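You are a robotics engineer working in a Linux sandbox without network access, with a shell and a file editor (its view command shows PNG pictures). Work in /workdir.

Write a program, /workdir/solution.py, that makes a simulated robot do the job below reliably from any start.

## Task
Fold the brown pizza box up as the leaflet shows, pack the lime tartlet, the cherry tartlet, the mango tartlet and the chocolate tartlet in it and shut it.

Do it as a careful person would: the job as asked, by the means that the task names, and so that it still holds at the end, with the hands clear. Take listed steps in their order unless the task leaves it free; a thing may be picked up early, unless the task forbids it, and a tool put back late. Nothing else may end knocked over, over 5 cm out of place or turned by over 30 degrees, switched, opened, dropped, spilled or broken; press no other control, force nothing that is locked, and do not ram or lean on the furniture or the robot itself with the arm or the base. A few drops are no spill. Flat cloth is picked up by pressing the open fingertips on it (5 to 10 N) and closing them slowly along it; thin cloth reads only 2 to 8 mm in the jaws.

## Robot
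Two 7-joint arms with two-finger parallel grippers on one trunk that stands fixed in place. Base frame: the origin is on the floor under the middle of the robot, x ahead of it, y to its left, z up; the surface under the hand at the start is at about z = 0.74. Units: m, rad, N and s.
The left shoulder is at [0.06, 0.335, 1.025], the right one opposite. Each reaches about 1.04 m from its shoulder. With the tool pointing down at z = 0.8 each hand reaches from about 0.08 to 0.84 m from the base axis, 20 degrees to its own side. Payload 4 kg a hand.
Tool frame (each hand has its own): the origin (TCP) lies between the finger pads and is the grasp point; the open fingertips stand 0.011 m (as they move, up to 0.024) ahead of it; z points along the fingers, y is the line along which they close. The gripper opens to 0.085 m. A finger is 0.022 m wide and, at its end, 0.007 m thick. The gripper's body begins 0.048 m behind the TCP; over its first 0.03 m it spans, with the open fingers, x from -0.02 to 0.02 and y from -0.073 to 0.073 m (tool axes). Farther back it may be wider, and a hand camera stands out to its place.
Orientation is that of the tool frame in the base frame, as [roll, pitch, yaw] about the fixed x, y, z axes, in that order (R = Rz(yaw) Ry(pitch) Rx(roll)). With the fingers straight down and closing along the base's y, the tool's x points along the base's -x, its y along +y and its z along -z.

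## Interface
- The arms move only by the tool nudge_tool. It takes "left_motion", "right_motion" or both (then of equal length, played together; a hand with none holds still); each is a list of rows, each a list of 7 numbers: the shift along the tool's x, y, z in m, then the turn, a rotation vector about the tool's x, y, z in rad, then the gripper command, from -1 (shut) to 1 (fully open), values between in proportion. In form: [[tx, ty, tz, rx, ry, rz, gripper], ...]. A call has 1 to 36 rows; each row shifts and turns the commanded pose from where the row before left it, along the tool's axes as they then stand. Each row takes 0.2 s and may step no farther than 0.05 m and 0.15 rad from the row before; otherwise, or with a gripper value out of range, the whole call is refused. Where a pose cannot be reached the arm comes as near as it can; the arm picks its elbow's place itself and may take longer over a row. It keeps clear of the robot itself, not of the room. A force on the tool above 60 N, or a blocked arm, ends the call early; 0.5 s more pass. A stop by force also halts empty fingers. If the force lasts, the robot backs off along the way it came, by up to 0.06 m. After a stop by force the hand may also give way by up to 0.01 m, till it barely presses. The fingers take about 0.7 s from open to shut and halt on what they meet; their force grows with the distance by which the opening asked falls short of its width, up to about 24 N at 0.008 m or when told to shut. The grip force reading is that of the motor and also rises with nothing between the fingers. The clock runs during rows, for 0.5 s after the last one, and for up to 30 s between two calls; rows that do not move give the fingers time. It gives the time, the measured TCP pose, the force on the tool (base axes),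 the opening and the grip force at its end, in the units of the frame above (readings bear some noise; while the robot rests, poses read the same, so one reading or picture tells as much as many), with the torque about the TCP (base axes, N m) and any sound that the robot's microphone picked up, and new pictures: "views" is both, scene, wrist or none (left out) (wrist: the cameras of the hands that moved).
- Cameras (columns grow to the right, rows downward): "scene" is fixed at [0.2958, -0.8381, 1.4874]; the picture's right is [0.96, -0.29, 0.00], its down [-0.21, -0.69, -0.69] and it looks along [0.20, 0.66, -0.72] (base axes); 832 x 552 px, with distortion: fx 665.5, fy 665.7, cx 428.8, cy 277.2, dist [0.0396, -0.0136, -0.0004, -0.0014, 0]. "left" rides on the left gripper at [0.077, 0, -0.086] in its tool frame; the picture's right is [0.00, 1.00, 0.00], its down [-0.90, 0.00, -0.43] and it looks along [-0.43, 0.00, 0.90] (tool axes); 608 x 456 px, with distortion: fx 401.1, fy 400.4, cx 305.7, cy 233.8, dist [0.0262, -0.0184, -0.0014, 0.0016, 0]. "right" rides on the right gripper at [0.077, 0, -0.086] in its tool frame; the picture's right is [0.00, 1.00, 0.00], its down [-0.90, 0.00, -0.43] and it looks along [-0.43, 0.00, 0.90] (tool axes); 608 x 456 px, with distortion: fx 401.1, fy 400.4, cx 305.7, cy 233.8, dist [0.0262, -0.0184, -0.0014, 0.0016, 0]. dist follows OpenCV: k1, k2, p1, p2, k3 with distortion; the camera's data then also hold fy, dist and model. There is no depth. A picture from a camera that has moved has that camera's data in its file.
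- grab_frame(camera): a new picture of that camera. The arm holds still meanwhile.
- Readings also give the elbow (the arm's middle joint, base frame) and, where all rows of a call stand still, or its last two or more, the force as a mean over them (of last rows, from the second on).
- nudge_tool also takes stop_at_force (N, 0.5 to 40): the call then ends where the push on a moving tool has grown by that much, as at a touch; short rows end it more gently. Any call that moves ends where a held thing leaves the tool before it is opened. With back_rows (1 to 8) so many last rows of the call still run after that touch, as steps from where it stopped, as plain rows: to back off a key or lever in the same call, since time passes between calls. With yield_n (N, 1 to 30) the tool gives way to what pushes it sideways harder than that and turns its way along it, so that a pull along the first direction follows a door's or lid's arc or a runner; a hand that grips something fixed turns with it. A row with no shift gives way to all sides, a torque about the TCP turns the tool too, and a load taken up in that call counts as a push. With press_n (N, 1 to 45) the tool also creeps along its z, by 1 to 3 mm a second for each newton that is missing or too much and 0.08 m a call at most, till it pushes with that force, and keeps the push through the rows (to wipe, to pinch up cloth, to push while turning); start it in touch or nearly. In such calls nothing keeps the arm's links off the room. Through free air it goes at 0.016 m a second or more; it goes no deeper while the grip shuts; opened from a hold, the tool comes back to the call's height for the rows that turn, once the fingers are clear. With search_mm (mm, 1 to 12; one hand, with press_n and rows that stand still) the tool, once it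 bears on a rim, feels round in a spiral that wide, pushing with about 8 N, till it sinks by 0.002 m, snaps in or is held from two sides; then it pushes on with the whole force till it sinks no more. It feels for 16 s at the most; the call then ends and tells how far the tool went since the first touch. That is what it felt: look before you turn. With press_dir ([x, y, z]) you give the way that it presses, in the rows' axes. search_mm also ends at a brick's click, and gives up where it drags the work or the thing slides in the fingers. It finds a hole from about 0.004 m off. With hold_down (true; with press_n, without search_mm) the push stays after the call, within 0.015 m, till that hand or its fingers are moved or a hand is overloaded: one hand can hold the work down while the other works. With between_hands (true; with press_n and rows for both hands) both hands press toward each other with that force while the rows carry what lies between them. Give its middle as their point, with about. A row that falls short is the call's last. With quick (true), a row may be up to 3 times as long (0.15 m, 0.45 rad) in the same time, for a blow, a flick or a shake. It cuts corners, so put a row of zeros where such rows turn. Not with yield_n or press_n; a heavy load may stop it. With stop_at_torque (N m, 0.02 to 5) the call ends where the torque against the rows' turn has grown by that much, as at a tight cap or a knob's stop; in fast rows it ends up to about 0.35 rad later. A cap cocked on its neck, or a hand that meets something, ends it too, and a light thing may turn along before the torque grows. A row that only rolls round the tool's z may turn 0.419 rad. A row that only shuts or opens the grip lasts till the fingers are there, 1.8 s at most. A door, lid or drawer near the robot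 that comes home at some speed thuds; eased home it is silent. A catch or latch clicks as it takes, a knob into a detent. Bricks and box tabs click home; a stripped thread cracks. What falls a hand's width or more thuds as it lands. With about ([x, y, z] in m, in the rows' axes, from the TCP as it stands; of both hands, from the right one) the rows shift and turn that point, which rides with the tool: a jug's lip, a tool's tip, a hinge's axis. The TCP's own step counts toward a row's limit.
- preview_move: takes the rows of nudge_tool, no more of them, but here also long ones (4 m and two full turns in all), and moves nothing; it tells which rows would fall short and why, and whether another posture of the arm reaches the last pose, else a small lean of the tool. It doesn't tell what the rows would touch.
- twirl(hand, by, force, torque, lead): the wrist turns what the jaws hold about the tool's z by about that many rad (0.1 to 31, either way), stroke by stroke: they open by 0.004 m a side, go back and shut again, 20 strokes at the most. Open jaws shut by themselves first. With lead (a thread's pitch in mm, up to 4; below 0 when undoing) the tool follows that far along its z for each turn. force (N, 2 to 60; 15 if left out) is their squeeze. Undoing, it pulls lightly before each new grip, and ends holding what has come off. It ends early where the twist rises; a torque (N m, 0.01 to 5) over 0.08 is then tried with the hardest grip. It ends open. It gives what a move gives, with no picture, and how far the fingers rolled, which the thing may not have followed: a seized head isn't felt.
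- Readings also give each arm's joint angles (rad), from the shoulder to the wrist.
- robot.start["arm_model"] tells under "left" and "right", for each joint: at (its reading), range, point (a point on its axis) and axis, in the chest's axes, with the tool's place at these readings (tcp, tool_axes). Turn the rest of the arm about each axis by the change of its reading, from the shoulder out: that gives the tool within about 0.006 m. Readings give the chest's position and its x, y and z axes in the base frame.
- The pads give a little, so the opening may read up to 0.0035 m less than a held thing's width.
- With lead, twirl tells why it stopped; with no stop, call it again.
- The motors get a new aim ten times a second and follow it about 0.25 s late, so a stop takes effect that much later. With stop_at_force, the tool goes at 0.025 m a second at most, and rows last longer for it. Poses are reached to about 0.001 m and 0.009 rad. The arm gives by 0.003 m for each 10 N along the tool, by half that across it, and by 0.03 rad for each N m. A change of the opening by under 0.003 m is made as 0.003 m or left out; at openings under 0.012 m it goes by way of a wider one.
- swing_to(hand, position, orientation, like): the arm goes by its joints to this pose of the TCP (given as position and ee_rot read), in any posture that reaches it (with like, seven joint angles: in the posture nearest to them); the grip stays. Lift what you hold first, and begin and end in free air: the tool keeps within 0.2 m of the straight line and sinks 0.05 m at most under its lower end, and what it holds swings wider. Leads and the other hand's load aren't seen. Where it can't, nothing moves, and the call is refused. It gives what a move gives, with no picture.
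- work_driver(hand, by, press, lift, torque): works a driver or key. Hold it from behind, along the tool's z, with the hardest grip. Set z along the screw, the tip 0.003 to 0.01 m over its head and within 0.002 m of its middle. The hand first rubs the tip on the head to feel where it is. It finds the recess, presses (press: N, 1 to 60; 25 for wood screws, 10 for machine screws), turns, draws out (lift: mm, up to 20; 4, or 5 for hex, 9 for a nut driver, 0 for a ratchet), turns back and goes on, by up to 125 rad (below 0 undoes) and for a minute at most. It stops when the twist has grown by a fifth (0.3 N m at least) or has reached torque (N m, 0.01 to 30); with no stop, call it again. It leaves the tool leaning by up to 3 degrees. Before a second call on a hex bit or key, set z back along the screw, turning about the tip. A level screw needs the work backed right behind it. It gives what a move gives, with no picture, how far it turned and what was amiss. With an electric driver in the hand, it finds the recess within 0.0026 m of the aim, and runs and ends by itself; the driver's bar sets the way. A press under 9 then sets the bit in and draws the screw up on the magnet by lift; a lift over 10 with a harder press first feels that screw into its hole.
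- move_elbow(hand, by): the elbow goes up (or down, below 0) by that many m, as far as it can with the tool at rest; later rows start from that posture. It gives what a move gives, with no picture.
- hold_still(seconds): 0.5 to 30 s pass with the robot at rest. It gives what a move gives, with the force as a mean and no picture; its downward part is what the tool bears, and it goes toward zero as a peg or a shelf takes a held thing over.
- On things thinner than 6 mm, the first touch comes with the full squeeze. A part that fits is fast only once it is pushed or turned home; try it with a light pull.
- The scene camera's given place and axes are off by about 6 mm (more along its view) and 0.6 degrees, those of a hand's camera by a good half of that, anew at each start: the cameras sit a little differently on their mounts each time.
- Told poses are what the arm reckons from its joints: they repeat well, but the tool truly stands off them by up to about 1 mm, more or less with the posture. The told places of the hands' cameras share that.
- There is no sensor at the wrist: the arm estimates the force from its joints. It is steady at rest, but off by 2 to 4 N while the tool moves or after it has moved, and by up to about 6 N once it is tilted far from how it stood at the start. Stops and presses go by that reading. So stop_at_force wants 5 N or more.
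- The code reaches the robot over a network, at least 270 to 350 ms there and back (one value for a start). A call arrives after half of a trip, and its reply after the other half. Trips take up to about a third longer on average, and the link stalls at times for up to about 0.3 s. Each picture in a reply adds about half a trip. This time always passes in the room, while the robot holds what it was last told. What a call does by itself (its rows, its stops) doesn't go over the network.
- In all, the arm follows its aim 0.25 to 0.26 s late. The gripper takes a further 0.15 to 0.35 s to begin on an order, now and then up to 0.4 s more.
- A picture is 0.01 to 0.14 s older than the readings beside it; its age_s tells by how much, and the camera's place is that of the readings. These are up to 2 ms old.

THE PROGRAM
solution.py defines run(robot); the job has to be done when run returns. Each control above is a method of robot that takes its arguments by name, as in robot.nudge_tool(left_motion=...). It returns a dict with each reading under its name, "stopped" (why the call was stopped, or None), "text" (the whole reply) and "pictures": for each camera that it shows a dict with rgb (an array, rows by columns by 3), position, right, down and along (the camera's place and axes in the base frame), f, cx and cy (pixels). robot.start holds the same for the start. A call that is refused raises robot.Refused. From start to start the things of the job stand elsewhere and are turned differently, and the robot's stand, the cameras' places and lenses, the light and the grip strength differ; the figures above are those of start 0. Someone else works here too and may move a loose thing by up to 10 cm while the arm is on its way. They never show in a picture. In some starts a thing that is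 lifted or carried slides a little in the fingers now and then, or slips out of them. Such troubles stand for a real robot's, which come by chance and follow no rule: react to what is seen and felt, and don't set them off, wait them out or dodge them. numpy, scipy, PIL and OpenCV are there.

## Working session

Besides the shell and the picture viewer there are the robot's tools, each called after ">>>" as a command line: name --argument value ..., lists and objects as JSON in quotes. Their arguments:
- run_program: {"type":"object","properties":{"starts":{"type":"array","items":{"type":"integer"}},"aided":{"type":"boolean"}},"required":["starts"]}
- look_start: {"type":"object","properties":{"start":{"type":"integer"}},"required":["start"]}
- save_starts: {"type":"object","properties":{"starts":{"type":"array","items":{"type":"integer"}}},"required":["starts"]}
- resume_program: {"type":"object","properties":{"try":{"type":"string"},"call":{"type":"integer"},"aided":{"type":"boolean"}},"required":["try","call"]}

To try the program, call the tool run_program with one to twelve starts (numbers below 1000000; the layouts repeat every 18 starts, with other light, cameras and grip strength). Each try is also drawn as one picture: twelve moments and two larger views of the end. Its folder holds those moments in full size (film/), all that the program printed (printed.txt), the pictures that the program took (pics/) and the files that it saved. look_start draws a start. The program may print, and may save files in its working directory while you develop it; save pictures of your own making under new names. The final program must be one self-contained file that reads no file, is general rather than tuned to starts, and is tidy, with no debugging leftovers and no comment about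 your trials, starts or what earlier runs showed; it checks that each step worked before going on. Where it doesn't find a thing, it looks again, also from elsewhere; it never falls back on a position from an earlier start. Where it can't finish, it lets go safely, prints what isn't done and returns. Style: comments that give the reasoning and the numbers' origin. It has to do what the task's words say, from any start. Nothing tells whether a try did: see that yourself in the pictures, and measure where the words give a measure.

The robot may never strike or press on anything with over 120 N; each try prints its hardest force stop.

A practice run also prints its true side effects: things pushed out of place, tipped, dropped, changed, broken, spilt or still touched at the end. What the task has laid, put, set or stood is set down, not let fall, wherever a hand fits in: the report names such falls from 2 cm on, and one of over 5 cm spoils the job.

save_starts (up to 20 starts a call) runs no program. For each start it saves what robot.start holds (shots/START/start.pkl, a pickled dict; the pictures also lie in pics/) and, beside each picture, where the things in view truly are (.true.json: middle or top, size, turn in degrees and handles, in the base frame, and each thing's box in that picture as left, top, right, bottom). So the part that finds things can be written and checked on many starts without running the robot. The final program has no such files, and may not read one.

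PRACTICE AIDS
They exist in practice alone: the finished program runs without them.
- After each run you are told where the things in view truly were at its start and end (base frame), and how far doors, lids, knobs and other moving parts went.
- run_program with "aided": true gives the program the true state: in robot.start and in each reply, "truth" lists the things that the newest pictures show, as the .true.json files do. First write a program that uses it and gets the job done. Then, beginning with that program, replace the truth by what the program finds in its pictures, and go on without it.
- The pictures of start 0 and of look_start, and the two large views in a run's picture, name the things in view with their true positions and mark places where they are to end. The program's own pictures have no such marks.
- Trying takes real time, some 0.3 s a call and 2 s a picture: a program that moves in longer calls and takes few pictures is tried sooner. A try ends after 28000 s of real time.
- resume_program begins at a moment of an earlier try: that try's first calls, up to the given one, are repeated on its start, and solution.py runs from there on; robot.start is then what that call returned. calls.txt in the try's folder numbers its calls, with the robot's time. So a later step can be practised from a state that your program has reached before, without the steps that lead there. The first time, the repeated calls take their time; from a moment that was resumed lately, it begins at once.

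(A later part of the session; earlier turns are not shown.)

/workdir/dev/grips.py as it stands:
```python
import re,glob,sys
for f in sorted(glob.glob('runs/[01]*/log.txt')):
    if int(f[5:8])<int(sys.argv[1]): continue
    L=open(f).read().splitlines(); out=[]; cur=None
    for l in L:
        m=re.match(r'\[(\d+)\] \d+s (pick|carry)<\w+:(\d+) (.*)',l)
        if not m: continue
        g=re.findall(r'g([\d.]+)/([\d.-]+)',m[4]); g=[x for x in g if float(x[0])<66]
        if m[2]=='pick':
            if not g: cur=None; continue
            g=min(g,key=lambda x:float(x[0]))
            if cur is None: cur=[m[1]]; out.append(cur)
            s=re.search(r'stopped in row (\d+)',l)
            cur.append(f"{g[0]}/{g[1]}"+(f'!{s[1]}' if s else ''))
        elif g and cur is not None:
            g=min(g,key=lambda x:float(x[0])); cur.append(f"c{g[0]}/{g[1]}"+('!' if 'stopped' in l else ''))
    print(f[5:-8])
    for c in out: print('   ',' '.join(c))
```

>>> run_program --starts '[203,216,223,226,228,221,231,233]' --aided false

```text
start 203: the program ran to its end; ended at 806 s after 214 calls; force stops 0; side effects: none; picture: runs/094_start203/film.png
truly, at the start (base frame, m): brown pizza box middle [0.601, 0.109, 0.741], turned 36.0 degrees; lime tartlet middle [0.603, 0.505, 0.755], turned -14.0 degrees; brown pizza box inside top [0.6, 0.11, 0.743], turned 36.0 degrees; cherry tartlet middle [0.638, -0.334, 0.755], turned 28.0 degrees; mango tartlet middle [0.761, 0.412, 0.755], turned 68.0 degrees; chocolate tartlet middle [0.624, -0.173, 0.755], turned -174.0 degrees; brown pizza box right lid wing middle [0.549, 0.359, 0.741], turned to 0.0 degrees (shut 90.0, open 0.0); brown pizza box right back ear middle [0.625, 0.27, 0.741],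 turned to 0.0 degrees (shut 90.0, open 0.0); brown pizza box lid middle [0.467, 0.297, 0.741], turned to 0.0 degrees (shut 90.0, open 0.0); brown pizza box back wall middle [0.532, 0.205, 0.741], turned to -0.0 degrees (shut 90.0, open 0.0); brown pizza box left front ear middle [0.58, -0.055, 0.741], turned to 0.0 degrees (shut 90.0, open 0.0); brown pizza box lid flap middle [0.403, 0.385, 0.741], turned to 0.0 degrees (shut 90.0, open 0.0); brown pizza box left lid wing middle [0.381, 0.239, 0.741], turned to 0.0 degrees (shut 90.0, open 0.0); brown pizza box right side middle [0.693, 0.175, 0.741], turned to 0.0 degrees (shut 90.0, open 0.0); brown pizza box left side middle [0.509, 0.043, 0.741], turned to 0.0 degrees (shut 90.0, open 0.0); brown pizza box left back ear middle [0.441, 0.139, 0.741], turned to 0.0 degrees (shut 90.0, open 0.0)
truly, at the end (base frame, m): brown pizza box middle [0.571, -0.071, 0.741], turned 0.0 degrees; brown pizza box inside top [0.571, -0.07, 0.743], turned 0.0 degrees; brown pizza box wall top middle [0.572, -0.165, 0.785], turned to 89.8 degrees (shut 90.0, open 0.0); brown pizza box front wall middle [0.572, -0.168, 0.763], turned to 89.3 degrees (shut 90.0, open 0.0); brown pizza box inner wall middle [0.572, -0.161, 0.763], turned to 89.3 degrees (shut 90.0, open 0.0); brown pizza box lid flap middle [0.572, -0.156, 0.764], turned to 85.7 degrees (shut 90.0, open 0.0); brown pizza box lid middle [0.571, -0.064, 0.783], turned to 93.8 degrees (shut 90.0, open 0.0); brown pizza box right lid wing middle [0.657, -0.066, 0.766], turned to 94.1 degrees (shut 90.0, open 0.0); brown pizza box left lid wing middle [0.485, -0.067, 0.766], turned to 94.6 degrees (shut 90.0, open 0.0); brown pizza box right side middle [0.663, -0.071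, 0.763], turned to 89.8 degrees (shut 90.0, open 0.0); brown pizza box left side middle [0.479, -0.072, 0.763], turned to 89.3 degrees (shut 90.0, open 0.0); brown pizza box back wall middle [0.571, 0.026, 0.763], turned to 87.2 degrees (shut 90.0, open 0.0)
truly, parts that move: brown pizza box right lid wing turns from 90 (shut) to 0 (open) degrees: 0 at the start, 0 to 157.8 on the way, 94.1 at the end; brown pizza box right back ear turns from 90 (shut) to 0 (open) degrees: 0 at the start, -27.9 to 149.2 on the way, 89.3 at the end; brown pizza box lid turns from 90 (shut) to 0 (open) degrees: 0 at the start, -1.2 to 93.8 on the way, 93.8 at the end; brown pizza box back wall turns from 90 (shut) to 0 (open) degrees: -0 at the start, -0.1 to 90.6 on the way, 87.2 at the end; brown pizza box left front ear turns from 90 (shut) to 0 (open) degrees: 0 at the start, -27.9 to 145.6 on the way, 89.5 at the end; brown pizza box lid flap turns from 90 (shut) to 0 (open) degrees: 0 at the start, 0 to 115.2 on the way, 85.7 at the end; brown pizza box left lid wing turns from 90 (shut) to 0 (open) degrees: 0 at the start, 0 to 158.7 on the way, 94.6 at the end; brown pizza box right side turns from 90 (shut) to 0 (open) degrees: 0 at the start, 0 to 146.4 on the way, 89.8 at the end
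[202] packed lime[33.4 39.6] mango[-37.4  40. ] cherry[ 35.7 -34.4] chocolate[-34.8 -35.7]
[214] finished

start 216: the program ran to its end; ended at 830 s after 215 calls; force stops 0; side effects: none; picture: runs/094_start216/film.png
truly, at the start (base frame, m): brown pizza box middle [0.473, -0.071, 0.741], turned 163.0 degrees; lime tartlet middle [0.546, 0.23, 0.755], turned 13.0 degrees; brown pizza box inside top [0.473, -0.073, 0.743], turned 163.0 degrees; cherry tartlet middle [0.511, -0.522, 0.755], turned -168.0 degrees; mango tartlet middle [0.749, 0.186, 0.755], turned -150.0 degrees; chocolate tartlet middle [0.661, -0.372, 0.755], turned 172.0 degrees; brown pizza box left lid wing middle [0.506, -0.325, 0.741], turned to 0.0 degrees (shut 90.0, open 0.0); brown pizza box lid flap middle [0.376, -0.397, 0.741], turned to 0.0 degrees (shut 90.0, open 0.0); brown pizza box lid middle [0.407, -0.293, 0.741], turned to 0.0 degrees (shut 90.0, open 0.0); brown pizza box inner wall middle [0.521, 0.089, 0.741], turned to 0.0 degrees (shut 90.0, open 0.0); brown pizza box wall top middle [0.514, 0.066, 0.741], turned to 0.0 degrees (shut 90.0, open 0.0); brown pizza box front wall middle [0.507, 0.042, 0.741], turned to -0.0 degrees (shut 90.0, open 0.0); brown pizza box left back ear middle [0.548, -0.216, 0.741], turned to 0.0 degrees (shut 90.0, open 0.0); brown pizza box right front ear middle [0.399, 0.076, 0.741], turned to 0.0 degrees (shut 90.0, open 0.0); brown pizza box back wall middle [0.439, -0.185, 0.741], turned to -0.0 degrees (shut 90.0, open 0.0); brown pizza box left front ear middle [0.616, 0.012, 0.741], turned to -0.0 degrees (shut 90.0, open 0.0)
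truly, at the end (base frame, m): brown pizza box middle [0.506, 0.07, 0.741], turned 180.0 degrees; brown pizza box inside top [0.506, 0.068, 0.743], turned 180.0 degrees; brown pizza box wall top middle [0.506, 0.163, 0.784], turned to 90.8 degrees (shut 90.0, open 0.0); brown pizza box front wall middle [0.506, 0.167, 0.763], turned to 89.3 degrees (shut 90.0, open 0.0); brown pizza box lid flap middle [0.506, 0.155, 0.765], turned to 85.8 degrees (shut 90.0, open 0.0); brown pizza box inner wall middle [0.506, 0.16, 0.763], turned to 88.2 degrees (shut 90.0, open 0.0); brown pizza box lid middle [0.506, 0.063, 0.783], turned to 93.7 degrees (shut 90.0, open 0.0); brown pizza box right lid wing middle [0.42, 0.066, 0.766], turned to 94.2 degrees (shut 90.0, open 0.0); brown pizza box left lid wing middle [0.592, 0.065, 0.766], turned to 93.3 degrees (shut 90.0, open 0.0); brown pizza box right side middle [0.414, 0.07, 0.763], turned to 89.4 degrees (shut 90.0, open 0.0); brown pizza box left side middle [0.597, 0.07, 0.763], turned to 89.4 degrees (shut 90.0, open 0.0); brown pizza box back wall middle [0.505, -0.028, 0.763], turned to 87.1 degrees (shut 90.0, open 0.0); box leaflet middle [0.872, -0.102, 0.873], turned -85.0 degrees
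truly, parts that move: brown pizza box left lid wing turns from 90 (shut) to 0 (open) degrees: 0 at the start, 0 to 156.1 on the way, 93.3 at the end; brown pizza box lid flap turns from 90 (shut) to 0 (open) degrees: 0 at the start, 0 to 116.2 on the way, 85.8 at the end; brown pizza box lid turns from 90 (shut) to 0 (open) degrees: 0 at the start, -1.1 to 93.7 on the way, 93.7 at the end; brown pizza box inner wall turns from 90 (shut) to 0 (open) degrees: 0 at the start, 0 to 105.1 on the way, 88.2 at the end; brown pizza box wall top turns from 90 (shut) to 0 (open) degrees: 0 at the start, 0 to 97.5 on the way, 90.8 at the end; brown pizza box front wall turns from 90 (shut) to 0 (open) degrees: -0 at the start, -0.1 to 92 on the way, 89.3 at the end; brown pizza box left back ear turns from 90 (shut) to 0 (open) degrees: 0 at the start, -29.9 to 145 on the way, 89.3 at the end; brown pizza box right front ear turns from 90 (shut) to 0 (open) degrees: 0 at the start, -27.9 to 150.4 on the way, 89.5 at the end
[203] packed lime[ 35.6 -35.5] chocolate[-26.9  36.6] cherry[41.1 40. ] mango[-34.2 -35. ]
[215] finished

start 223: the program ran to its end; ended at 801 s after 212 calls; force stops 0; side effects: none; picture: runs/094_start223/film.png
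truly, at the start (base frame, m): brown pizza box middle [0.612, -0.091, 0.741], turned -18.0 degrees; lime tartlet middle [0.529, 0.313, 0.755], turned -98.0 degrees; brown pizza box inside top [0.612, -0.089, 0.743], turned -18.0 degrees; cherry tartlet middle [0.615, -0.412, 0.755], turned 63.0 degrees; mango tartlet middle [0.789, 0.321, 0.755], turned -4.0 degrees; chocolate tartlet middle [0.737, -0.52, 0.755], turned -149.0 degrees; brown pizza box left back ear middle [0.541, 0.056, 0.741], turned to 0.0 degrees (shut 90.0, open 0.0); brown pizza box inner wall middle [0.559, -0.25, 0.741], turned to 0.0 degrees (shut 90.0, open 0.0); brown pizza box left front ear middle [0.467, -0.17, 0.741], turned to 0.0 degrees (shut 90.0, open 0.0); brown pizza box wall top middle [0.567, -0.227, 0.741], turned to 0.0 degrees (shut 90.0, open 0.0); brown pizza box front wall middle [0.575, -0.203, 0.741], turned to -0.0 degrees (shut 90.0, open 0.0); brown pizza box left side middle [0.504, -0.056, 0.741], turned to 0.0 degrees (shut 90.0, open 0.0); brown pizza box left lid wing middle [0.586, 0.164, 0.741], turned to 0.0 degrees (shut 90.0, open 0.0); brown pizza box back wall middle [0.649, 0.021, 0.741], turned to -0.0 degrees (shut 90.0, open 0.0); brown pizza box right front ear middle [0.681, -0.241, 0.741], turned to 0.0 degrees (shut 90.0, open 0.0); brown pizza box lid middle [0.684, 0.129, 0.741], turned to 0.0 degrees (shut 90.0, open 0.0)
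truly, at the end (base frame, m): brown pizza box middle [0.57, -0.085, 0.741], turned 0.0 degrees; brown pizza box inside top [0.57, -0.083, 0.743], turned 0.0 degrees; brown pizza box wall top middle [0.57, -0.179, 0.785], turned to 90.3 degrees (shut 90.0, open 0.0); brown pizza box front wall middle [0.57, -0.182, 0.763], turned to 89.3 degrees (shut 90.0, open 0.0); brown pizza box inner wall middle [0.57, -0.175, 0.763], turned to 88.7 degrees (shut 90.0, open 0.0); brown pizza box lid flap middle [0.57, -0.17, 0.764], turned to 85.6 degrees (shut 90.0, open 0.0); brown pizza box lid middle [0.57, -0.078, 0.783], turned to 94.0 degrees (shut 90.0, open 0.0); brown pizza box right lid wing middle [0.656, -0.081, 0.766], turned to 94.7 degrees (shut 90.0, open 0.0); brown pizza box left lid wing middle [0.484, -0.08, 0.766], turned to 94.8 degrees (shut 90.0, open 0.0); brown pizza box right side middle [0.662, -0.085, 0.763], turned to 89.6 degrees (shut 90.0, open 0.0); brown pizza box left side middle [0.478, -0.085, 0.763], turned to 89.3 degrees (shut 90.0, open 0.0); brown pizza box back wall middle [0.57, 0.013, 0.763], turned to 87.2 degrees (shut 90.0, open 0.0); box leaflet middle [0.921, -0.121, 0.873], turned -96.0 degrees
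truly, parts that move: brown pizza box left back ear turns from 90 (shut) to 0 (open) degrees: 0 at the start, -27.9 to 144.9 on the way, 89.3 at the end; brown pizza box inner wall turns from 90 (shut) to 0 (open) degrees: 0 at the start, 0 to 104.6 on the way, 88.7 at the end; brown pizza box left front ear turns from 90 (shut) to 0 (open) degrees: 0 at the start, -27.9 to 146.2 on the way, 89.5 at the end; brown pizza box wall top turns from 90 (shut) to 0 (open) degrees: 0 at the start, 0 to 97.7 on the way, 90.3 at the end; brown pizza box front wall turns from 90 (shut) to 0 (open) degrees: -0 at the start, -0 to 91.7 on the way, 89.3 at the end; brown pizza box left side turns from 90 (shut) to 0 (open) degrees: 0 at the start, 0 to 146.3 on the way, 89.3 at the end; brown pizza box left lid wing turns from 90 (shut) to 0 (open) degrees: 0 at the start, 0 to 159.1 on the way, 94.8 at the end; brown pizza box back wall turns from 90 (shut) to 0 (open) degrees: -0 at the start, -0.1 to 90.9 on the way, 87.2 at the end
[200] packed lime[35.8 40.5] cherry[ 35.2 -34.9] chocolate[-36.6 -33.8] mango[-37.1  38.8]
[212] finished

start 226: the program ran to its end; ended at 797 s after 211 calls; force stops 0; side effects: none; picture: runs/094_start226/film.png
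truly, at the start (base frame, m): brown pizza box middle [0.609, -0.036, 0.741], turned 21.0 degrees; lime tartlet middle [0.637, 0.361, 0.755], turned 104.0 degrees; brown pizza box inside top [0.608, -0.035, 0.743], turned 21.0 degrees; cherry tartlet middle [0.55, -0.292, 0.755], turned -65.0 degrees; mango tartlet middle [0.816, 0.283, 0.755], turned -19.0 degrees; chocolate tartlet middle [0.654, -0.352, 0.755], turned 143.0 degrees; brown pizza box left front ear middle [0.546, -0.189, 0.741], turned to 0.0 degrees (shut 90.0, open 0.0); brown pizza box left side middle [0.503, -0.077, 0.741], turned to 0.0 degrees (shut 90.0, open 0.0); brown pizza box front wall middle [0.651, -0.147, 0.741], turned to -0.0 degrees (shut 90.0, open 0.0); brown pizza box wall top middle [0.66, -0.17, 0.741], turned to 0.0 degrees (shut 90.0, open 0.0); brown pizza box inner wall middle [0.669, -0.193, 0.741], turned to 0.0 degrees (shut 90.0, open 0.0); brown pizza box lid middle [0.526, 0.18, 0.741], turned to 0.0 degrees (shut 90.0, open 0.0); brown pizza box lid flap middle [0.488, 0.281, 0.741], turned to 0.0 degrees (shut 90.0, open 0.0); brown pizza box left lid wing middle [0.428, 0.145, 0.741], turned to 0.0 degrees (shut 90.0, open 0.0); brown pizza box right lid wing middle [0.622, 0.219, 0.741], turned to 0.0 degrees (shut 90.0, open 0.0); brown pizza box back wall middle [0.567, 0.074, 0.741], turned to -0.0 degrees (shut 90.0, open 0.0)
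truly, at the end (base frame, m): brown pizza box middle [0.571, -0.073, 0.741], turned 1.0 degrees; brown pizza box inside top [0.571, -0.071, 0.743], turned 1.0 degrees; brown pizza box wall top middle [0.573, -0.166, 0.785], turned to 90.2 degrees (shut 90.0, open 0.0); brown pizza box front wall middle [0.573, -0.169, 0.763], turned to 89.3 degrees (shut 90.0, open 0.0); brown pizza box lid flap middle [0.573, -0.158, 0.765], turned to 85.8 degrees (shut 90.0, open 0.0); brown pizza box inner wall middle [0.573, -0.162, 0.763], turned to 88.8 degrees (shut 90.0, open 0.0); brown pizza box lid middle [0.571, -0.066, 0.783], turned to 93.7 degrees (shut 90.0, open 0.0); brown pizza box left lid wing middle [0.485, -0.07, 0.766], turned to 92.9 degrees (shut 90.0, open 0.0); brown pizza box right lid wing middle [0.657, -0.067, 0.766], turned to 94.1 degrees (shut 90.0, open 0.0); brown pizza box left side middle [0.479, -0.074, 0.763], turned to 89.6 degrees (shut 90.0, open 0.0); brown pizza box right side middle [0.663, -0.071, 0.763], turned to 89.3 degrees (shut 90.0, open 0.0); brown pizza box back wall middle [0.569, 0.025, 0.763], turned to 87.1 degrees (shut 90.0, open 0.0)
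truly, parts that move: brown pizza box left front ear turns from 90 (shut) to 0 (open) degrees: 0 at the start, -27.9 to 150.3 on the way, 89.5 at the end; brown pizza box left side turns from 90 (shut) to 0 (open) degrees: 0 at the start, 0 to 146.5 on the way, 89.6 at the end; brown pizza box front wall turns from 90 (shut) to 0 (open) degrees: -0 at the start, -0.1 to 91.6 on the way, 89.3 at the end; brown pizza box wall top turns from 90 (shut) to 0 (open) degrees: 0 at the start, 0 to 97.6 on the way, 90.2 at the end; brown pizza box inner wall turns from 90 (shut) to 0 (open) degrees: 0 at the start, 0 to 105.2 on the way, 88.8 at the end; brown pizza box lid turns from 90 (shut) to 0 (open) degrees: 0 at the start, -1.2 to 93.7 on the way, 93.7 at the end; brown pizza box lid flap turns from 90 (shut) to 0 (open) degrees: 0 at the start, 0 to 116 on the way, 85.8 at the end; brown pizza box left lid wing turns from 90 (shut) to 0 (open) degrees: 0 at the start, 0 to 155.8 on the way, 92.9 at the end
[199] packed lime[35.4 40. ] cherry[ 36.4 -34.7] chocolate[-35.8 -33.8] mango[-36.7  38.8]
[211] finished

start 228: the program ran to its end; ended at 831 s after 223 calls; force stops 0; side effects: none; picture: runs/094_start228/film.png
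truly, at the start (base frame, m): brown pizza box middle [0.578, -0.032, 0.741], turned -14.0 degrees; lime tartlet middle [0.674, 0.386, 0.755], turned -102.0 degrees; brown pizza box inside top [0.578, -0.03, 0.743], turned -14.0 degrees; cherry tartlet middle [0.436, -0.38, 0.755], turned -177.0 degrees; mango tartlet middle [0.439, 0.305, 0.755], turned 88.0 degrees; chocolate tartlet middle [0.607, -0.449, 0.755], turned -84.0 degrees; brown pizza box inner wall middle [0.538, -0.195, 0.741], turned to 0.0 degrees (shut 90.0, open 0.0); brown pizza box wall top middle [0.544, -0.171, 0.741], turned to 0.0 degrees (shut 90.0, open 0.0); brown pizza box front wall middle [0.55, -0.147, 0.741], turned to -0.0 degrees (shut 90.0, open 0.0); brown pizza box left front ear middle [0.439, -0.122, 0.741], turned to -0.0 degrees (shut 90.0, open 0.0); brown pizza box left back ear middle [0.496, 0.109, 0.741], turned to 0.0 degrees (shut 90.0, open 0.0); brown pizza box left lid wing middle [0.533, 0.22, 0.741], turned to 0.0 degrees (shut 90.0, open 0.0); brown pizza box right front ear middle [0.659, -0.176, 0.741], turned to -0.0 degrees (shut 90.0, open 0.0); brown pizza box left side middle [0.468, -0.005, 0.741], turned to 0.0 degrees (shut 90.0, open 0.0); brown pizza box back wall middle [0.606, 0.083, 0.741], turned to -0.0 degrees (shut 90.0, open 0.0); brown pizza box lid middle [0.633, 0.193, 0.741], turned to 0.0 degrees (shut 90.0, open 0.0)
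truly, at the end (base frame, m): brown pizza box middle [0.53, -0.072, 0.741], turned 1.0 degrees; brown pizza box inside top [0.53, -0.07, 0.743], turned 1.0 degrees; brown pizza box wall top middle [0.532, -0.165, 0.785], turned to 89.5 degrees (shut 90.0, open 0.0); brown pizza box front wall middle [0.532, -0.168, 0.763], turned to 89.3 degrees (shut 90.0, open 0.0); brown pizza box inner wall middle [0.531, -0.161, 0.763], turned to 89.6 degrees (shut 90.0, open 0.0); brown pizza box lid flap middle [0.531, -0.157, 0.764], turned to 85.7 degrees (shut 90.0, open 0.0); brown pizza box lid middle [0.53, -0.064, 0.783], turned to 93.8 degrees (shut 90.0, open 0.0); brown pizza box right lid wing middle [0.616, -0.066, 0.766], turned to 94.3 degrees (shut 90.0, open 0.0); brown pizza box left lid wing middle [0.444, -0.069, 0.766], turned to 94.9 degrees (shut 90.0, open 0.0); brown pizza box right side middle [0.621, -0.07, 0.763], turned to 90.0 degrees (shut 90.0, open 0.0); brown pizza box left side middle [0.438, -0.073, 0.763], turned to 89.6 degrees (shut 90.0, open 0.0); box leaflet middle [0.823, -0.228, 0.873], turned -93.0 degrees; brown pizza box back wall middle [0.528, 0.026, 0.763], turned to 87.2 degrees (shut 90.0, open 0.0)
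truly, parts that move: brown pizza box inner wall turns from 90 (shut) to 0 (open) degrees: 0 at the start, 0 to 104.1 on the way, 89.6 at the end; brown pizza box wall top turns from 90 (shut) to 0 (open) degrees: 0 at the start, 0 to 97.9 on the way, 89.5 at the end; brown pizza box front wall turns from 90 (shut) to 0 (open) degrees: -0 at the start, -0.1 to 91.8 on the way, 89.3 at the end; brown pizza box left front ear turns from 90 (shut) to 0 (open) degrees: -0 at the start, -27.9 to 147.1 on the way, 89.5 at the end; brown pizza box left back ear turns from 90 (shut) to 0 (open) degrees: 0 at the start, -27.9 to 146.3 on the way, 85.8 at the end; brown pizza box left lid wing turns from 90 (shut) to 0 (open) degrees: 0 at the start, 0 to 159 on the way, 94.9 at the end; brown pizza box right front ear turns from 90 (shut) to 0 (open) degrees: -0 at the start, -27.9 to 148.9 on the way, 89.5 at the end; brown pizza box left side turns from 90 (shut) to 0 (open) degrees: 0 at the start, 0 to 146.6 on the way, 89.6 at the end
[198]   trouble: a move ended early (stopped in row 19 (right hand): the held thing left the tool; the commanded pose is now the measured one)
[211] packed mango[-34.9  40.7] lime[36.9 39. ] cherry[ 36.4 -34.5] chocolate[-35.6 -33.6]
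[223] finished

start 221: the program ran to its end; ended at 810 s after 214 calls; force stops 0; side effects: none; picture: runs/094_start221/film.png
truly, at the start (base frame, m): brown pizza box middle [0.601, 0.109, 0.741], turned 36.0 degrees; lime tartlet middle [0.603, 0.505, 0.755], turned -14.0 degrees; brown pizza box inside top [0.6, 0.11, 0.743], turned 36.0 degrees; cherry tartlet middle [0.638, -0.334, 0.755], turned 28.0 degrees; mango tartlet middle [0.761, 0.412, 0.755], turned 68.0 degrees; chocolate tartlet middle [0.624, -0.173, 0.755], turned -174.0 degrees; brown pizza box left front ear middle [0.58, -0.055, 0.741], turned to 0.0 degrees (shut 90.0, open 0.0); brown pizza box lid middle [0.467, 0.297, 0.741], turned to 0.0 degrees (shut 90.0, open 0.0); brown pizza box back wall middle [0.532, 0.205, 0.741], turned to -0.0 degrees (shut 90.0, open 0.0); brown pizza box left lid wing middle [0.381, 0.239, 0.741], turned to 0.0 degrees (shut 90.0, open 0.0); brown pizza box right lid wing middle [0.549, 0.359, 0.741], turned to 0.0 degrees (shut 90.0, open 0.0); brown pizza box lid flap middle [0.403, 0.385, 0.741], turned to 0.0 degrees (shut 90.0, open 0.0); brown pizza box left back ear middle [0.441, 0.139, 0.741], turned to 0.0 degrees (shut 90.0, open 0.0); brown pizza box right back ear middle [0.625, 0.27, 0.741], turned to 0.0 degrees (shut 90.0, open 0.0); brown pizza box left side middle [0.509, 0.043, 0.741], turned to 0.0 degrees (shut 90.0, open 0.0); brown pizza box inner wall middle [0.699, -0.027, 0.741], turned to 0.0 degrees (shut 90.0, open 0.0)
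truly, at the end (base frame, m): brown pizza box middle [0.568, -0.073, 0.741], turned -1.0 degrees; brown pizza box inside top [0.568, -0.071, 0.743], turned -1.0 degrees; brown pizza box wall top middle [0.567, -0.166, 0.785], turned to 90.3 degrees (shut 90.0, open 0.0); brown pizza box front wall middle [0.567, -0.17, 0.763], turned to 89.3 degrees (shut 90.0, open 0.0); brown pizza box lid flap middle [0.567, -0.158, 0.765], turned to 85.8 degrees (shut 90.0, open 0.0); brown pizza box inner wall middle [0.567, -0.162, 0.763], turned to 88.8 degrees (shut 90.0, open 0.0); brown pizza box lid middle [0.568, -0.066, 0.783], turned to 93.7 degrees (shut 90.0, open 0.0); brown pizza box left lid wing middle [0.482, -0.067, 0.766], turned to 93.8 degrees (shut 90.0, open 0.0); brown pizza box right lid wing middle [0.654, -0.07, 0.766], turned to 93.2 degrees (shut 90.0, open 0.0); brown pizza box left side middle [0.476, -0.071, 0.763], turned to 89.7 degrees (shut 90.0, open 0.0); brown pizza box right side middle [0.66, -0.074, 0.763], turned to 89.4 degrees (shut 90.0, open 0.0); brown pizza box back wall middle [0.569, 0.025, 0.763], turned to 87.1 degrees (shut 90.0, open 0.0)
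truly, parts that move: brown pizza box left front ear turns from 90 (shut) to 0 (open) degrees: 0 at the start, -27.9 to 151.1 on the way, 89.5 at the end; brown pizza box lid turns from 90 (shut) to 0 (open) degrees: 0 at the start, -1.2 to 93.7 on the way, 93.7 at the end; brown pizza box back wall turns from 90 (shut) to 0 (open) degrees: -0 at the start, -0.1 to 90.7 on the way, 87.1 at the end; brown pizza box left lid wing turns from 90 (shut) to 0 (open) degrees: 0 at the start, 0 to 157.4 on the way, 93.8 at the end; brown pizza box right lid wing turns from 90 (shut) to 0 (open) degrees: 0 at the start, 0 to 156.7 on the way, 93.2 at the end; brown pizza box lid flap turns from 90 (shut) to 0 (open) degrees: 0 at the start, 0 to 114.1 on the way, 85.8 at the end; brown pizza box left back ear turns from 90 (shut) to 0 (open) degrees: 0 at the start, -27.9 to 149.7 on the way, 89.3 at the end; brown pizza box right back ear turns from 90 (shut) to 0 (open) degrees: 0 at the start, -28.3 to 145.4 on the way, 89.3 at the end
[202] packed lime[36.7 37.7] mango[-34.5  38.2] cherry[ 37.2 -33.8] chocolate[-36.1 -33.5]
[214] finished

start 231: the program ran to its end; ended at 800 s after 213 calls; force stops 0; side effects: none; picture: runs/094_start231/film.png
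truly, at the start (base frame, m): brown pizza box middle [0.645, -0.053, 0.741], turned -8.0 degrees; lime tartlet middle [0.539, 0.329, 0.755], turned -127.0 degrees; brown pizza box inside top [0.646, -0.051, 0.743], turned -8.0 degrees; cherry tartlet middle [0.613, -0.382, 0.755], turned -115.0 degrees; mango tartlet middle [0.727, 0.367, 0.755], turned 175.0 degrees; chocolate tartlet middle [0.733, -0.299, 0.755], turned 100.0 degrees; brown pizza box inner wall middle [0.622, -0.219, 0.741], turned to 0.0 degrees (shut 90.0, open 0.0); brown pizza box left front ear middle [0.517, -0.157, 0.741], turned to -0.0 degrees (shut 90.0, open 0.0); brown pizza box wall top middle [0.626, -0.195, 0.741], turned to 0.0 degrees (shut 90.0, open 0.0); brown pizza box front wall middle [0.629, -0.17, 0.741], turned to -0.0 degrees (shut 90.0, open 0.0); brown pizza box left lid wing middle [0.575, 0.193, 0.741], turned to 0.0 degrees (shut 90.0, open 0.0); brown pizza box right front ear middle [0.741, -0.188, 0.741], turned to -0.0 degrees (shut 90.0, open 0.0); brown pizza box left side middle [0.533, -0.038, 0.741], turned to 0.0 degrees (shut 90.0, open 0.0); brown pizza box left back ear middle [0.55, 0.079, 0.741], turned to 0.0 degrees (shut 90.0, open 0.0); brown pizza box lid middle [0.677, 0.176, 0.741], turned to 0.0 degrees (shut 90.0, open 0.0); brown pizza box lid flap middle [0.692, 0.284, 0.741], turned to 0.0 degrees (shut 90.0, open 0.0)
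truly, at the end (base frame, m): brown pizza box middle [0.624, -0.072, 0.741], turned 1.0 degrees; brown pizza box inside top [0.624, -0.07, 0.743], turned 1.0 degrees; brown pizza box wall top middle [0.626, -0.166, 0.784], turned to 90.8 degrees (shut 90.0, open 0.0); brown pizza box front wall middle [0.626, -0.169, 0.763], turned to 89.3 degrees (shut 90.0, open 0.0); brown pizza box inner wall middle [0.626, -0.162, 0.763], turned to 88.2 degrees (shut 90.0, open 0.0); brown pizza box lid flap middle [0.626, -0.157, 0.764], turned to 85.7 degrees (shut 90.0, open 0.0); brown pizza box lid middle [0.624, -0.065, 0.783], turned to 93.8 degrees (shut 90.0, open 0.0); brown pizza box left lid wing middle [0.538, -0.069, 0.766], turned to 94.1 degrees (shut 90.0, open 0.0); brown pizza box right lid wing middle [0.71, -0.066, 0.766], turned to 95.0 degrees (shut 90.0, open 0.0); brown pizza box left side middle [0.532, -0.074, 0.763], turned to 89.4 degrees (shut 90.0, open 0.0); brown pizza box right side middle [0.716, -0.071, 0.763], turned to 89.8 degrees (shut 90.0, open 0.0); brown pizza box back wall middle [0.622, 0.026, 0.763], turned to 87.2 degrees (shut 90.0, open 0.0); box leaflet middle [0.934, -0.096, 0.873], turned -83.0 degrees
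truly, parts that move: brown pizza box inner wall turns from 90 (shut) to 0 (open) degrees: 0 at the start, 0 to 105.3 on the way, 88.2 at the end; brown pizza box left front ear turns from 90 (shut) to 0 (open) degrees: -0 at the start, -27.9 to 145.3 on the way, 89.5 at the end; brown pizza box wall top turns from 90 (shut) to 0 (open) degrees: 0 at the start, 0 to 97.8 on the way, 90.8 at the end; brown pizza box front wall turns from 90 (shut) to 0 (open) degrees: -0 at the start, -0.1 to 91.9 on the way, 89.3 at the end; brown pizza box left lid wing turns from 90 (shut) to 0 (open) degrees: 0 at the start, 0 to 157.6 on the way, 94.1 at the end; brown pizza box right front ear turns from 90 (shut) to 0 (open) degrees: -0 at the start, -27.9 to 148.7 on the way, 89.5 at the end; brown pizza box left side turns from 90 (shut) to 0 (open) degrees: 0 at the start, 0 to 146.4 on the way, 89.4 at the end; brown pizza box left back ear turns from 90 (shut) to 0 (open) degrees: 0 at the start, -27.9 to 145.4 on the way, 89.3 at the end
[201] packed lime[36.  40.2] cherry[ 35.1 -35.5] mango[-36.3  41.1] chocolate[-35.6 -34. ]
[213] finished

start 233: the program ran to its end; ended at 840 s after 217 calls; force stops 0; side effects: none; picture: runs/094_start233/film.png
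truly, at the start (base frame, m): brown pizza box middle [0.561, 0.004, 0.741], turned -19.0 degrees; lime tartlet middle [0.497, 0.279, 0.755], turned -158.0 degrees; brown pizza box inside top [0.562, 0.006, 0.743], turned -19.0 degrees; cherry tartlet middle [0.49, -0.468, 0.755], turned 135.0 degrees; mango tartlet middle [0.482, 0.414, 0.755], turned 42.0 degrees; chocolate tartlet middle [0.575, -0.367, 0.755], turned -87.0 degrees; brown pizza box left back ear middle [0.492, 0.151, 0.741], turned to 0.0 degrees (shut 90.0, open 0.0); brown pizza box left lid wing middle [0.538, 0.259, 0.741], turned to 0.0 degrees (shut 90.0, open 0.0); brown pizza box back wall middle [0.599, 0.116, 0.741], turned to -0.0 degrees (shut 90.0, open 0.0); brown pizza box lid middle [0.635, 0.223, 0.741], turned to 0.0 degrees (shut 90.0, open 0.0); brown pizza box inner wall middle [0.507, -0.155, 0.741], turned to 0.0 degrees (shut 90.0, open 0.0); brown pizza box left side middle [0.454, 0.04, 0.741], turned to 0.0 degrees (shut 90.0, open 0.0); brown pizza box wall top middle [0.515, -0.132, 0.741], turned to 0.0 degrees (shut 90.0, open 0.0); brown pizza box front wall middle [0.523, -0.108, 0.741], turned to -0.0 degrees (shut 90.0, open 0.0); brown pizza box right front ear middle [0.629, -0.146, 0.741], turned to 0.0 degrees (shut 90.0, open 0.0); brown pizza box left front ear middle [0.415, -0.074, 0.741], turned to 0.0 degrees (shut 90.0, open 0.0)
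truly, at the end (base frame, m): brown pizza box middle [0.573, -0.068, 0.741], turned -1.0 degrees; brown pizza box inside top [0.573, -0.066, 0.743], turned -1.0 degrees; brown pizza box wall top middle [0.571, -0.161, 0.785], turned to 90.2 degrees (shut 90.0, open 0.0); brown pizza box front wall middle [0.571, -0.165, 0.763], turned to 89.3 degrees (shut 90.0, open 0.0); brown pizza box lid flap middle [0.571, -0.153, 0.765], turned to 86.0 degrees (shut 90.0, open 0.0); brown pizza box inner wall middle [0.571, -0.158, 0.763], turned to 88.9 degrees (shut 90.0, open 0.0); brown pizza box lid middle [0.573, -0.061, 0.783], turned to 93.5 degrees (shut 90.0, open 0.0); brown pizza box left lid wing middle [0.487, -0.062, 0.767], turned to 94.3 degrees (shut 90.0, open 0.0); brown pizza box right lid wing middle [0.659, -0.066, 0.767], turned to 94.2 degrees (shut 90.0, open 0.0); brown pizza box left side middle [0.481, -0.066, 0.763], turned to 89.5 degrees (shut 90.0, open 0.0); brown pizza box right side middle [0.664, -0.07, 0.763], turned to 89.7 degrees (shut 90.0, open 0.0); brown pizza box back wall middle [0.575, 0.03, 0.763], turned to 87.1 degrees (shut 90.0, open 0.0); box leaflet middle [0.918, -0.161, 0.873], turned -91.0 degrees
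truly, parts that move: brown pizza box left back ear turns from 90 (shut) to 0 (open) degrees: 0 at the start, -27.9 to 146.4 on the way, 89.3 at the end; brown pizza box left lid wing turns from 90 (shut) to 0 (open) degrees: 0 at the start, 0 to 158.3 on the way, 94.3 at the end; brown pizza box back wall turns from 90 (shut) to 0 (open) degrees: -0 at the start, -0.1 to 90.6 on the way, 87.1 at the end; brown pizza box lid turns from 90 (shut) to 0 (open) degrees: 0 at the start, -1.1 to 93.5 on the way, 93.5 at the end; brown pizza box inner wall turns from 90 (shut) to 0 (open) degrees: 0 at the start, 0 to 106.4 on the way, 88.9 at the end; brown pizza box left side turns from 90 (shut) to 0 (open) degrees: 0 at the start, 0 to 146.4 on the way, 89.5 at the end; brown pizza box wall top turns from 90 (shut) to 0 (open) degrees: 0 at the start, 0 to 97.8 on the way, 90.2 at the end; brown pizza box front wall turns from 90 (shut) to 0 (open) degrees: -0 at the start, -0.1 to 91.9 on the way, 89.3 at the end
[205] packed mango[-35.9  40.6] lime[36.4 41. ] chocolate[-35.7 -35.2] cherry[ 35.  -35.8]
[217] finished
```

```bash
cd /workdir; cp -r src src_bak12; sed -i "s#runs/0\[89\]\*/log.txt#runs/[01]*/log.txt#" dev/grips.py; python3 dev/grips.py 94; for f in runs/094*/log.txt; do echo -n "${f:5:12} "; grep "TABLE" $f | awk '{printf "edge %s  ", $3}'; awk '/STEP 1 /{p=1} /STEP 2 /{p=0} p&&/LOOK/' $f | sed 's/.*box\[\([^]]*\)\].*/[\1]/' | uniq | head -5 | tr '\n' ' '; echo -n " minshare "; grep refine $f | tail -n +2 | awk '{print $3}' | sort -n | head -2 | tr '\n' ' '; echo; done
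```

```text
094_start203
    9 52.5/6.7 52.5/6.8 c52.5/6.9 c52.5/6.4
    161 51.3/5.3 51.3/5.4 c51.3/5.8 c51.3/5.9 c51.3/5.8
    173 50.4/5.6 50.4/5.8 c50.4/5.1 c50.4/5.9
    184 50.4/6.0 50.4/6.3 c50.4/6.0 c50.4/5.9 c50.4/6.1
    196 52.5/9.5 52.5/9.2 c52.5/9.7 c51.9/8.6
094_start216
    9 51.1/3.3 51.1/4.0 c51.1/3.1 c51.1/4.0
    162 51.1/3.8 51.1/3.9 c51.1/4.2 c51.1/4.2
    173 50.4/3.0 50.4/3.8 c50.4/4.3 c50.4/3.5 c50.4/3.5
    185 50.4/3.9 50.4/4.1 c50.4/4.2 c50.4/4.2
    196 52.6/3.8 52.6/4.0 c52.6/3.4 c52.6/3.9
094_start221
    9 52.5/5.8 52.5/5.8 c52.5/5.8 c52.5/6.5
    161 51.7/4.3 51.7/3.6 c51.7/3.8 c51.7/4.1 c51.7/4.0
    173 50.4/4.8 50.4/5.2 c50.0/4.5 c50.0/5.1
    184 50.8/5.2 50.8/5.0 c50.8/4.9 c50.8/4.8 c50.8/4.7
    196 52.5/3.5 52.5/3.1 c52.5/2.8 c52.5/3.2
094_start223
    8 51.7/3.7 51.7/4.0 c51.7/4.4 c51.7/4.4
    160 51.2/4.5 51.2/4.5 c51.2/4.6 c51.2/4.6
    171 50.4/4.7 50.4/4.1 c50.4/5.0 c50.4/4.9
    182 50.4/5.3 50.4/5.0 c50.4/5.2 c50.4/5.6 c50.4/5.3
    194 52.4/4.9 52.4/4.4 c52.4/4.6 c52.4/3.9
094_start226
    8 50.7/4.4 50.7/4.5 c50.7/4.5 c50.7/4.7
    159 51.5/3.3 51.5/3.8 c51.5/3.7 c51.5/3.6
    170 50.7/4.0 50.7/4.1 c50.7/4.8 c50.7/4.0
    181 50.7/4.5 50.7/4.4 c50.7/3.8 c50.7/4.3 c50.7/4.3
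    193 52.3/3.6 52.3/4.9 c52.3/3.8 c52.3/4.0
094_start228
    8 50.7/4.1 50.7/5.2 c50.7/5.2 c50.7/4.4
    160 51.3/2.9 51.3/2.9 c51.3/4.4 c51.3/3.3 c51.3/2.7
    172 50.7/4.6 51.3/3.6 c51.3/3.4 c51.3/3.5
    183 51.3/3.7 51.3/3.3 c51.3/4.4 c51.3/4.1
    194 52.8/3.7 52.8/3.0 c50.4/0.0!
    205 52.8/4.0 52.8/3.6 c52.8/4.0 c52.8/3.9
094_start231
    8 51.2/5.7 51.2/5.4 c51.2/5.5 c51.2/5.5
    162 50.9/5.4 50.9/6.0 c50.9/6.1 c50.9/5.6
    173 50.4/5.8 50.4/6.7 c50.4/6.4 c50.4/6.1
    184 50.4/5.2 50.4/5.6 c50.4/5.0 c50.4/4.7
    195 52.0/4.0 52.0/4.5 c52.0/4.0 c52.0/4.8
094_start233
    8 52.0/5.1 52.0/5.5 c52.0/4.7 c52.0/4.8
    166 52.0/4.9 52.0/5.3 c52.0/4.4 c52.0/5.2
    177 50.3/5.4 50.3/5.8 c50.3/5.3 c50.3/5.6
    188 50.0/8.0 50.8/4.8 c50.8/4.2 c50.8/4.8
    199 52.9/6.0 52.9/5.6 c52.9/5.9 c52.9/5.6
094_start203 edge 421.0  [602.7 109.1  35.6] [532.9 -72.9  -0.1]  minshare 0.86 0.92 
094_start216 edge 319.0  [472.2 -72.1 -16.6] [506.1  72.6   0.5]  minshare 0.84 0.91 
094_start221 edge 417.0  [599.3 108.3  35.4] [523.4 -74.6  -0.5]  minshare 0.85 0.91 
094_start223 edge 419.0  [612.6 -91.2 -18.2] [530.1 -90.3  -0.2]  minshare 0.85 0.91 
094_start226 edge 419.0  [606.2 -36.1  20.8] [529.5 -74.4   0.5]  minshare 0.86 0.86 
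094_start228 edge 323.0  [578.9 -31.2 -14. ] [534.3 -73.    0.3]  minshare 0.86 0.92 
094_start231 edge 469.0  [646.3 -53.7  -7.8] [580.4 -75.2   0. ]  minshare 0.86 0.92 
094_start233 edge 419.0  [560.8   3.1 -18.7] [522.9 -66.3  -3. ] [522.  -67.6  -3.3] [527.4 -68.9  -2. ]  minshare 0.82 0.92 
```

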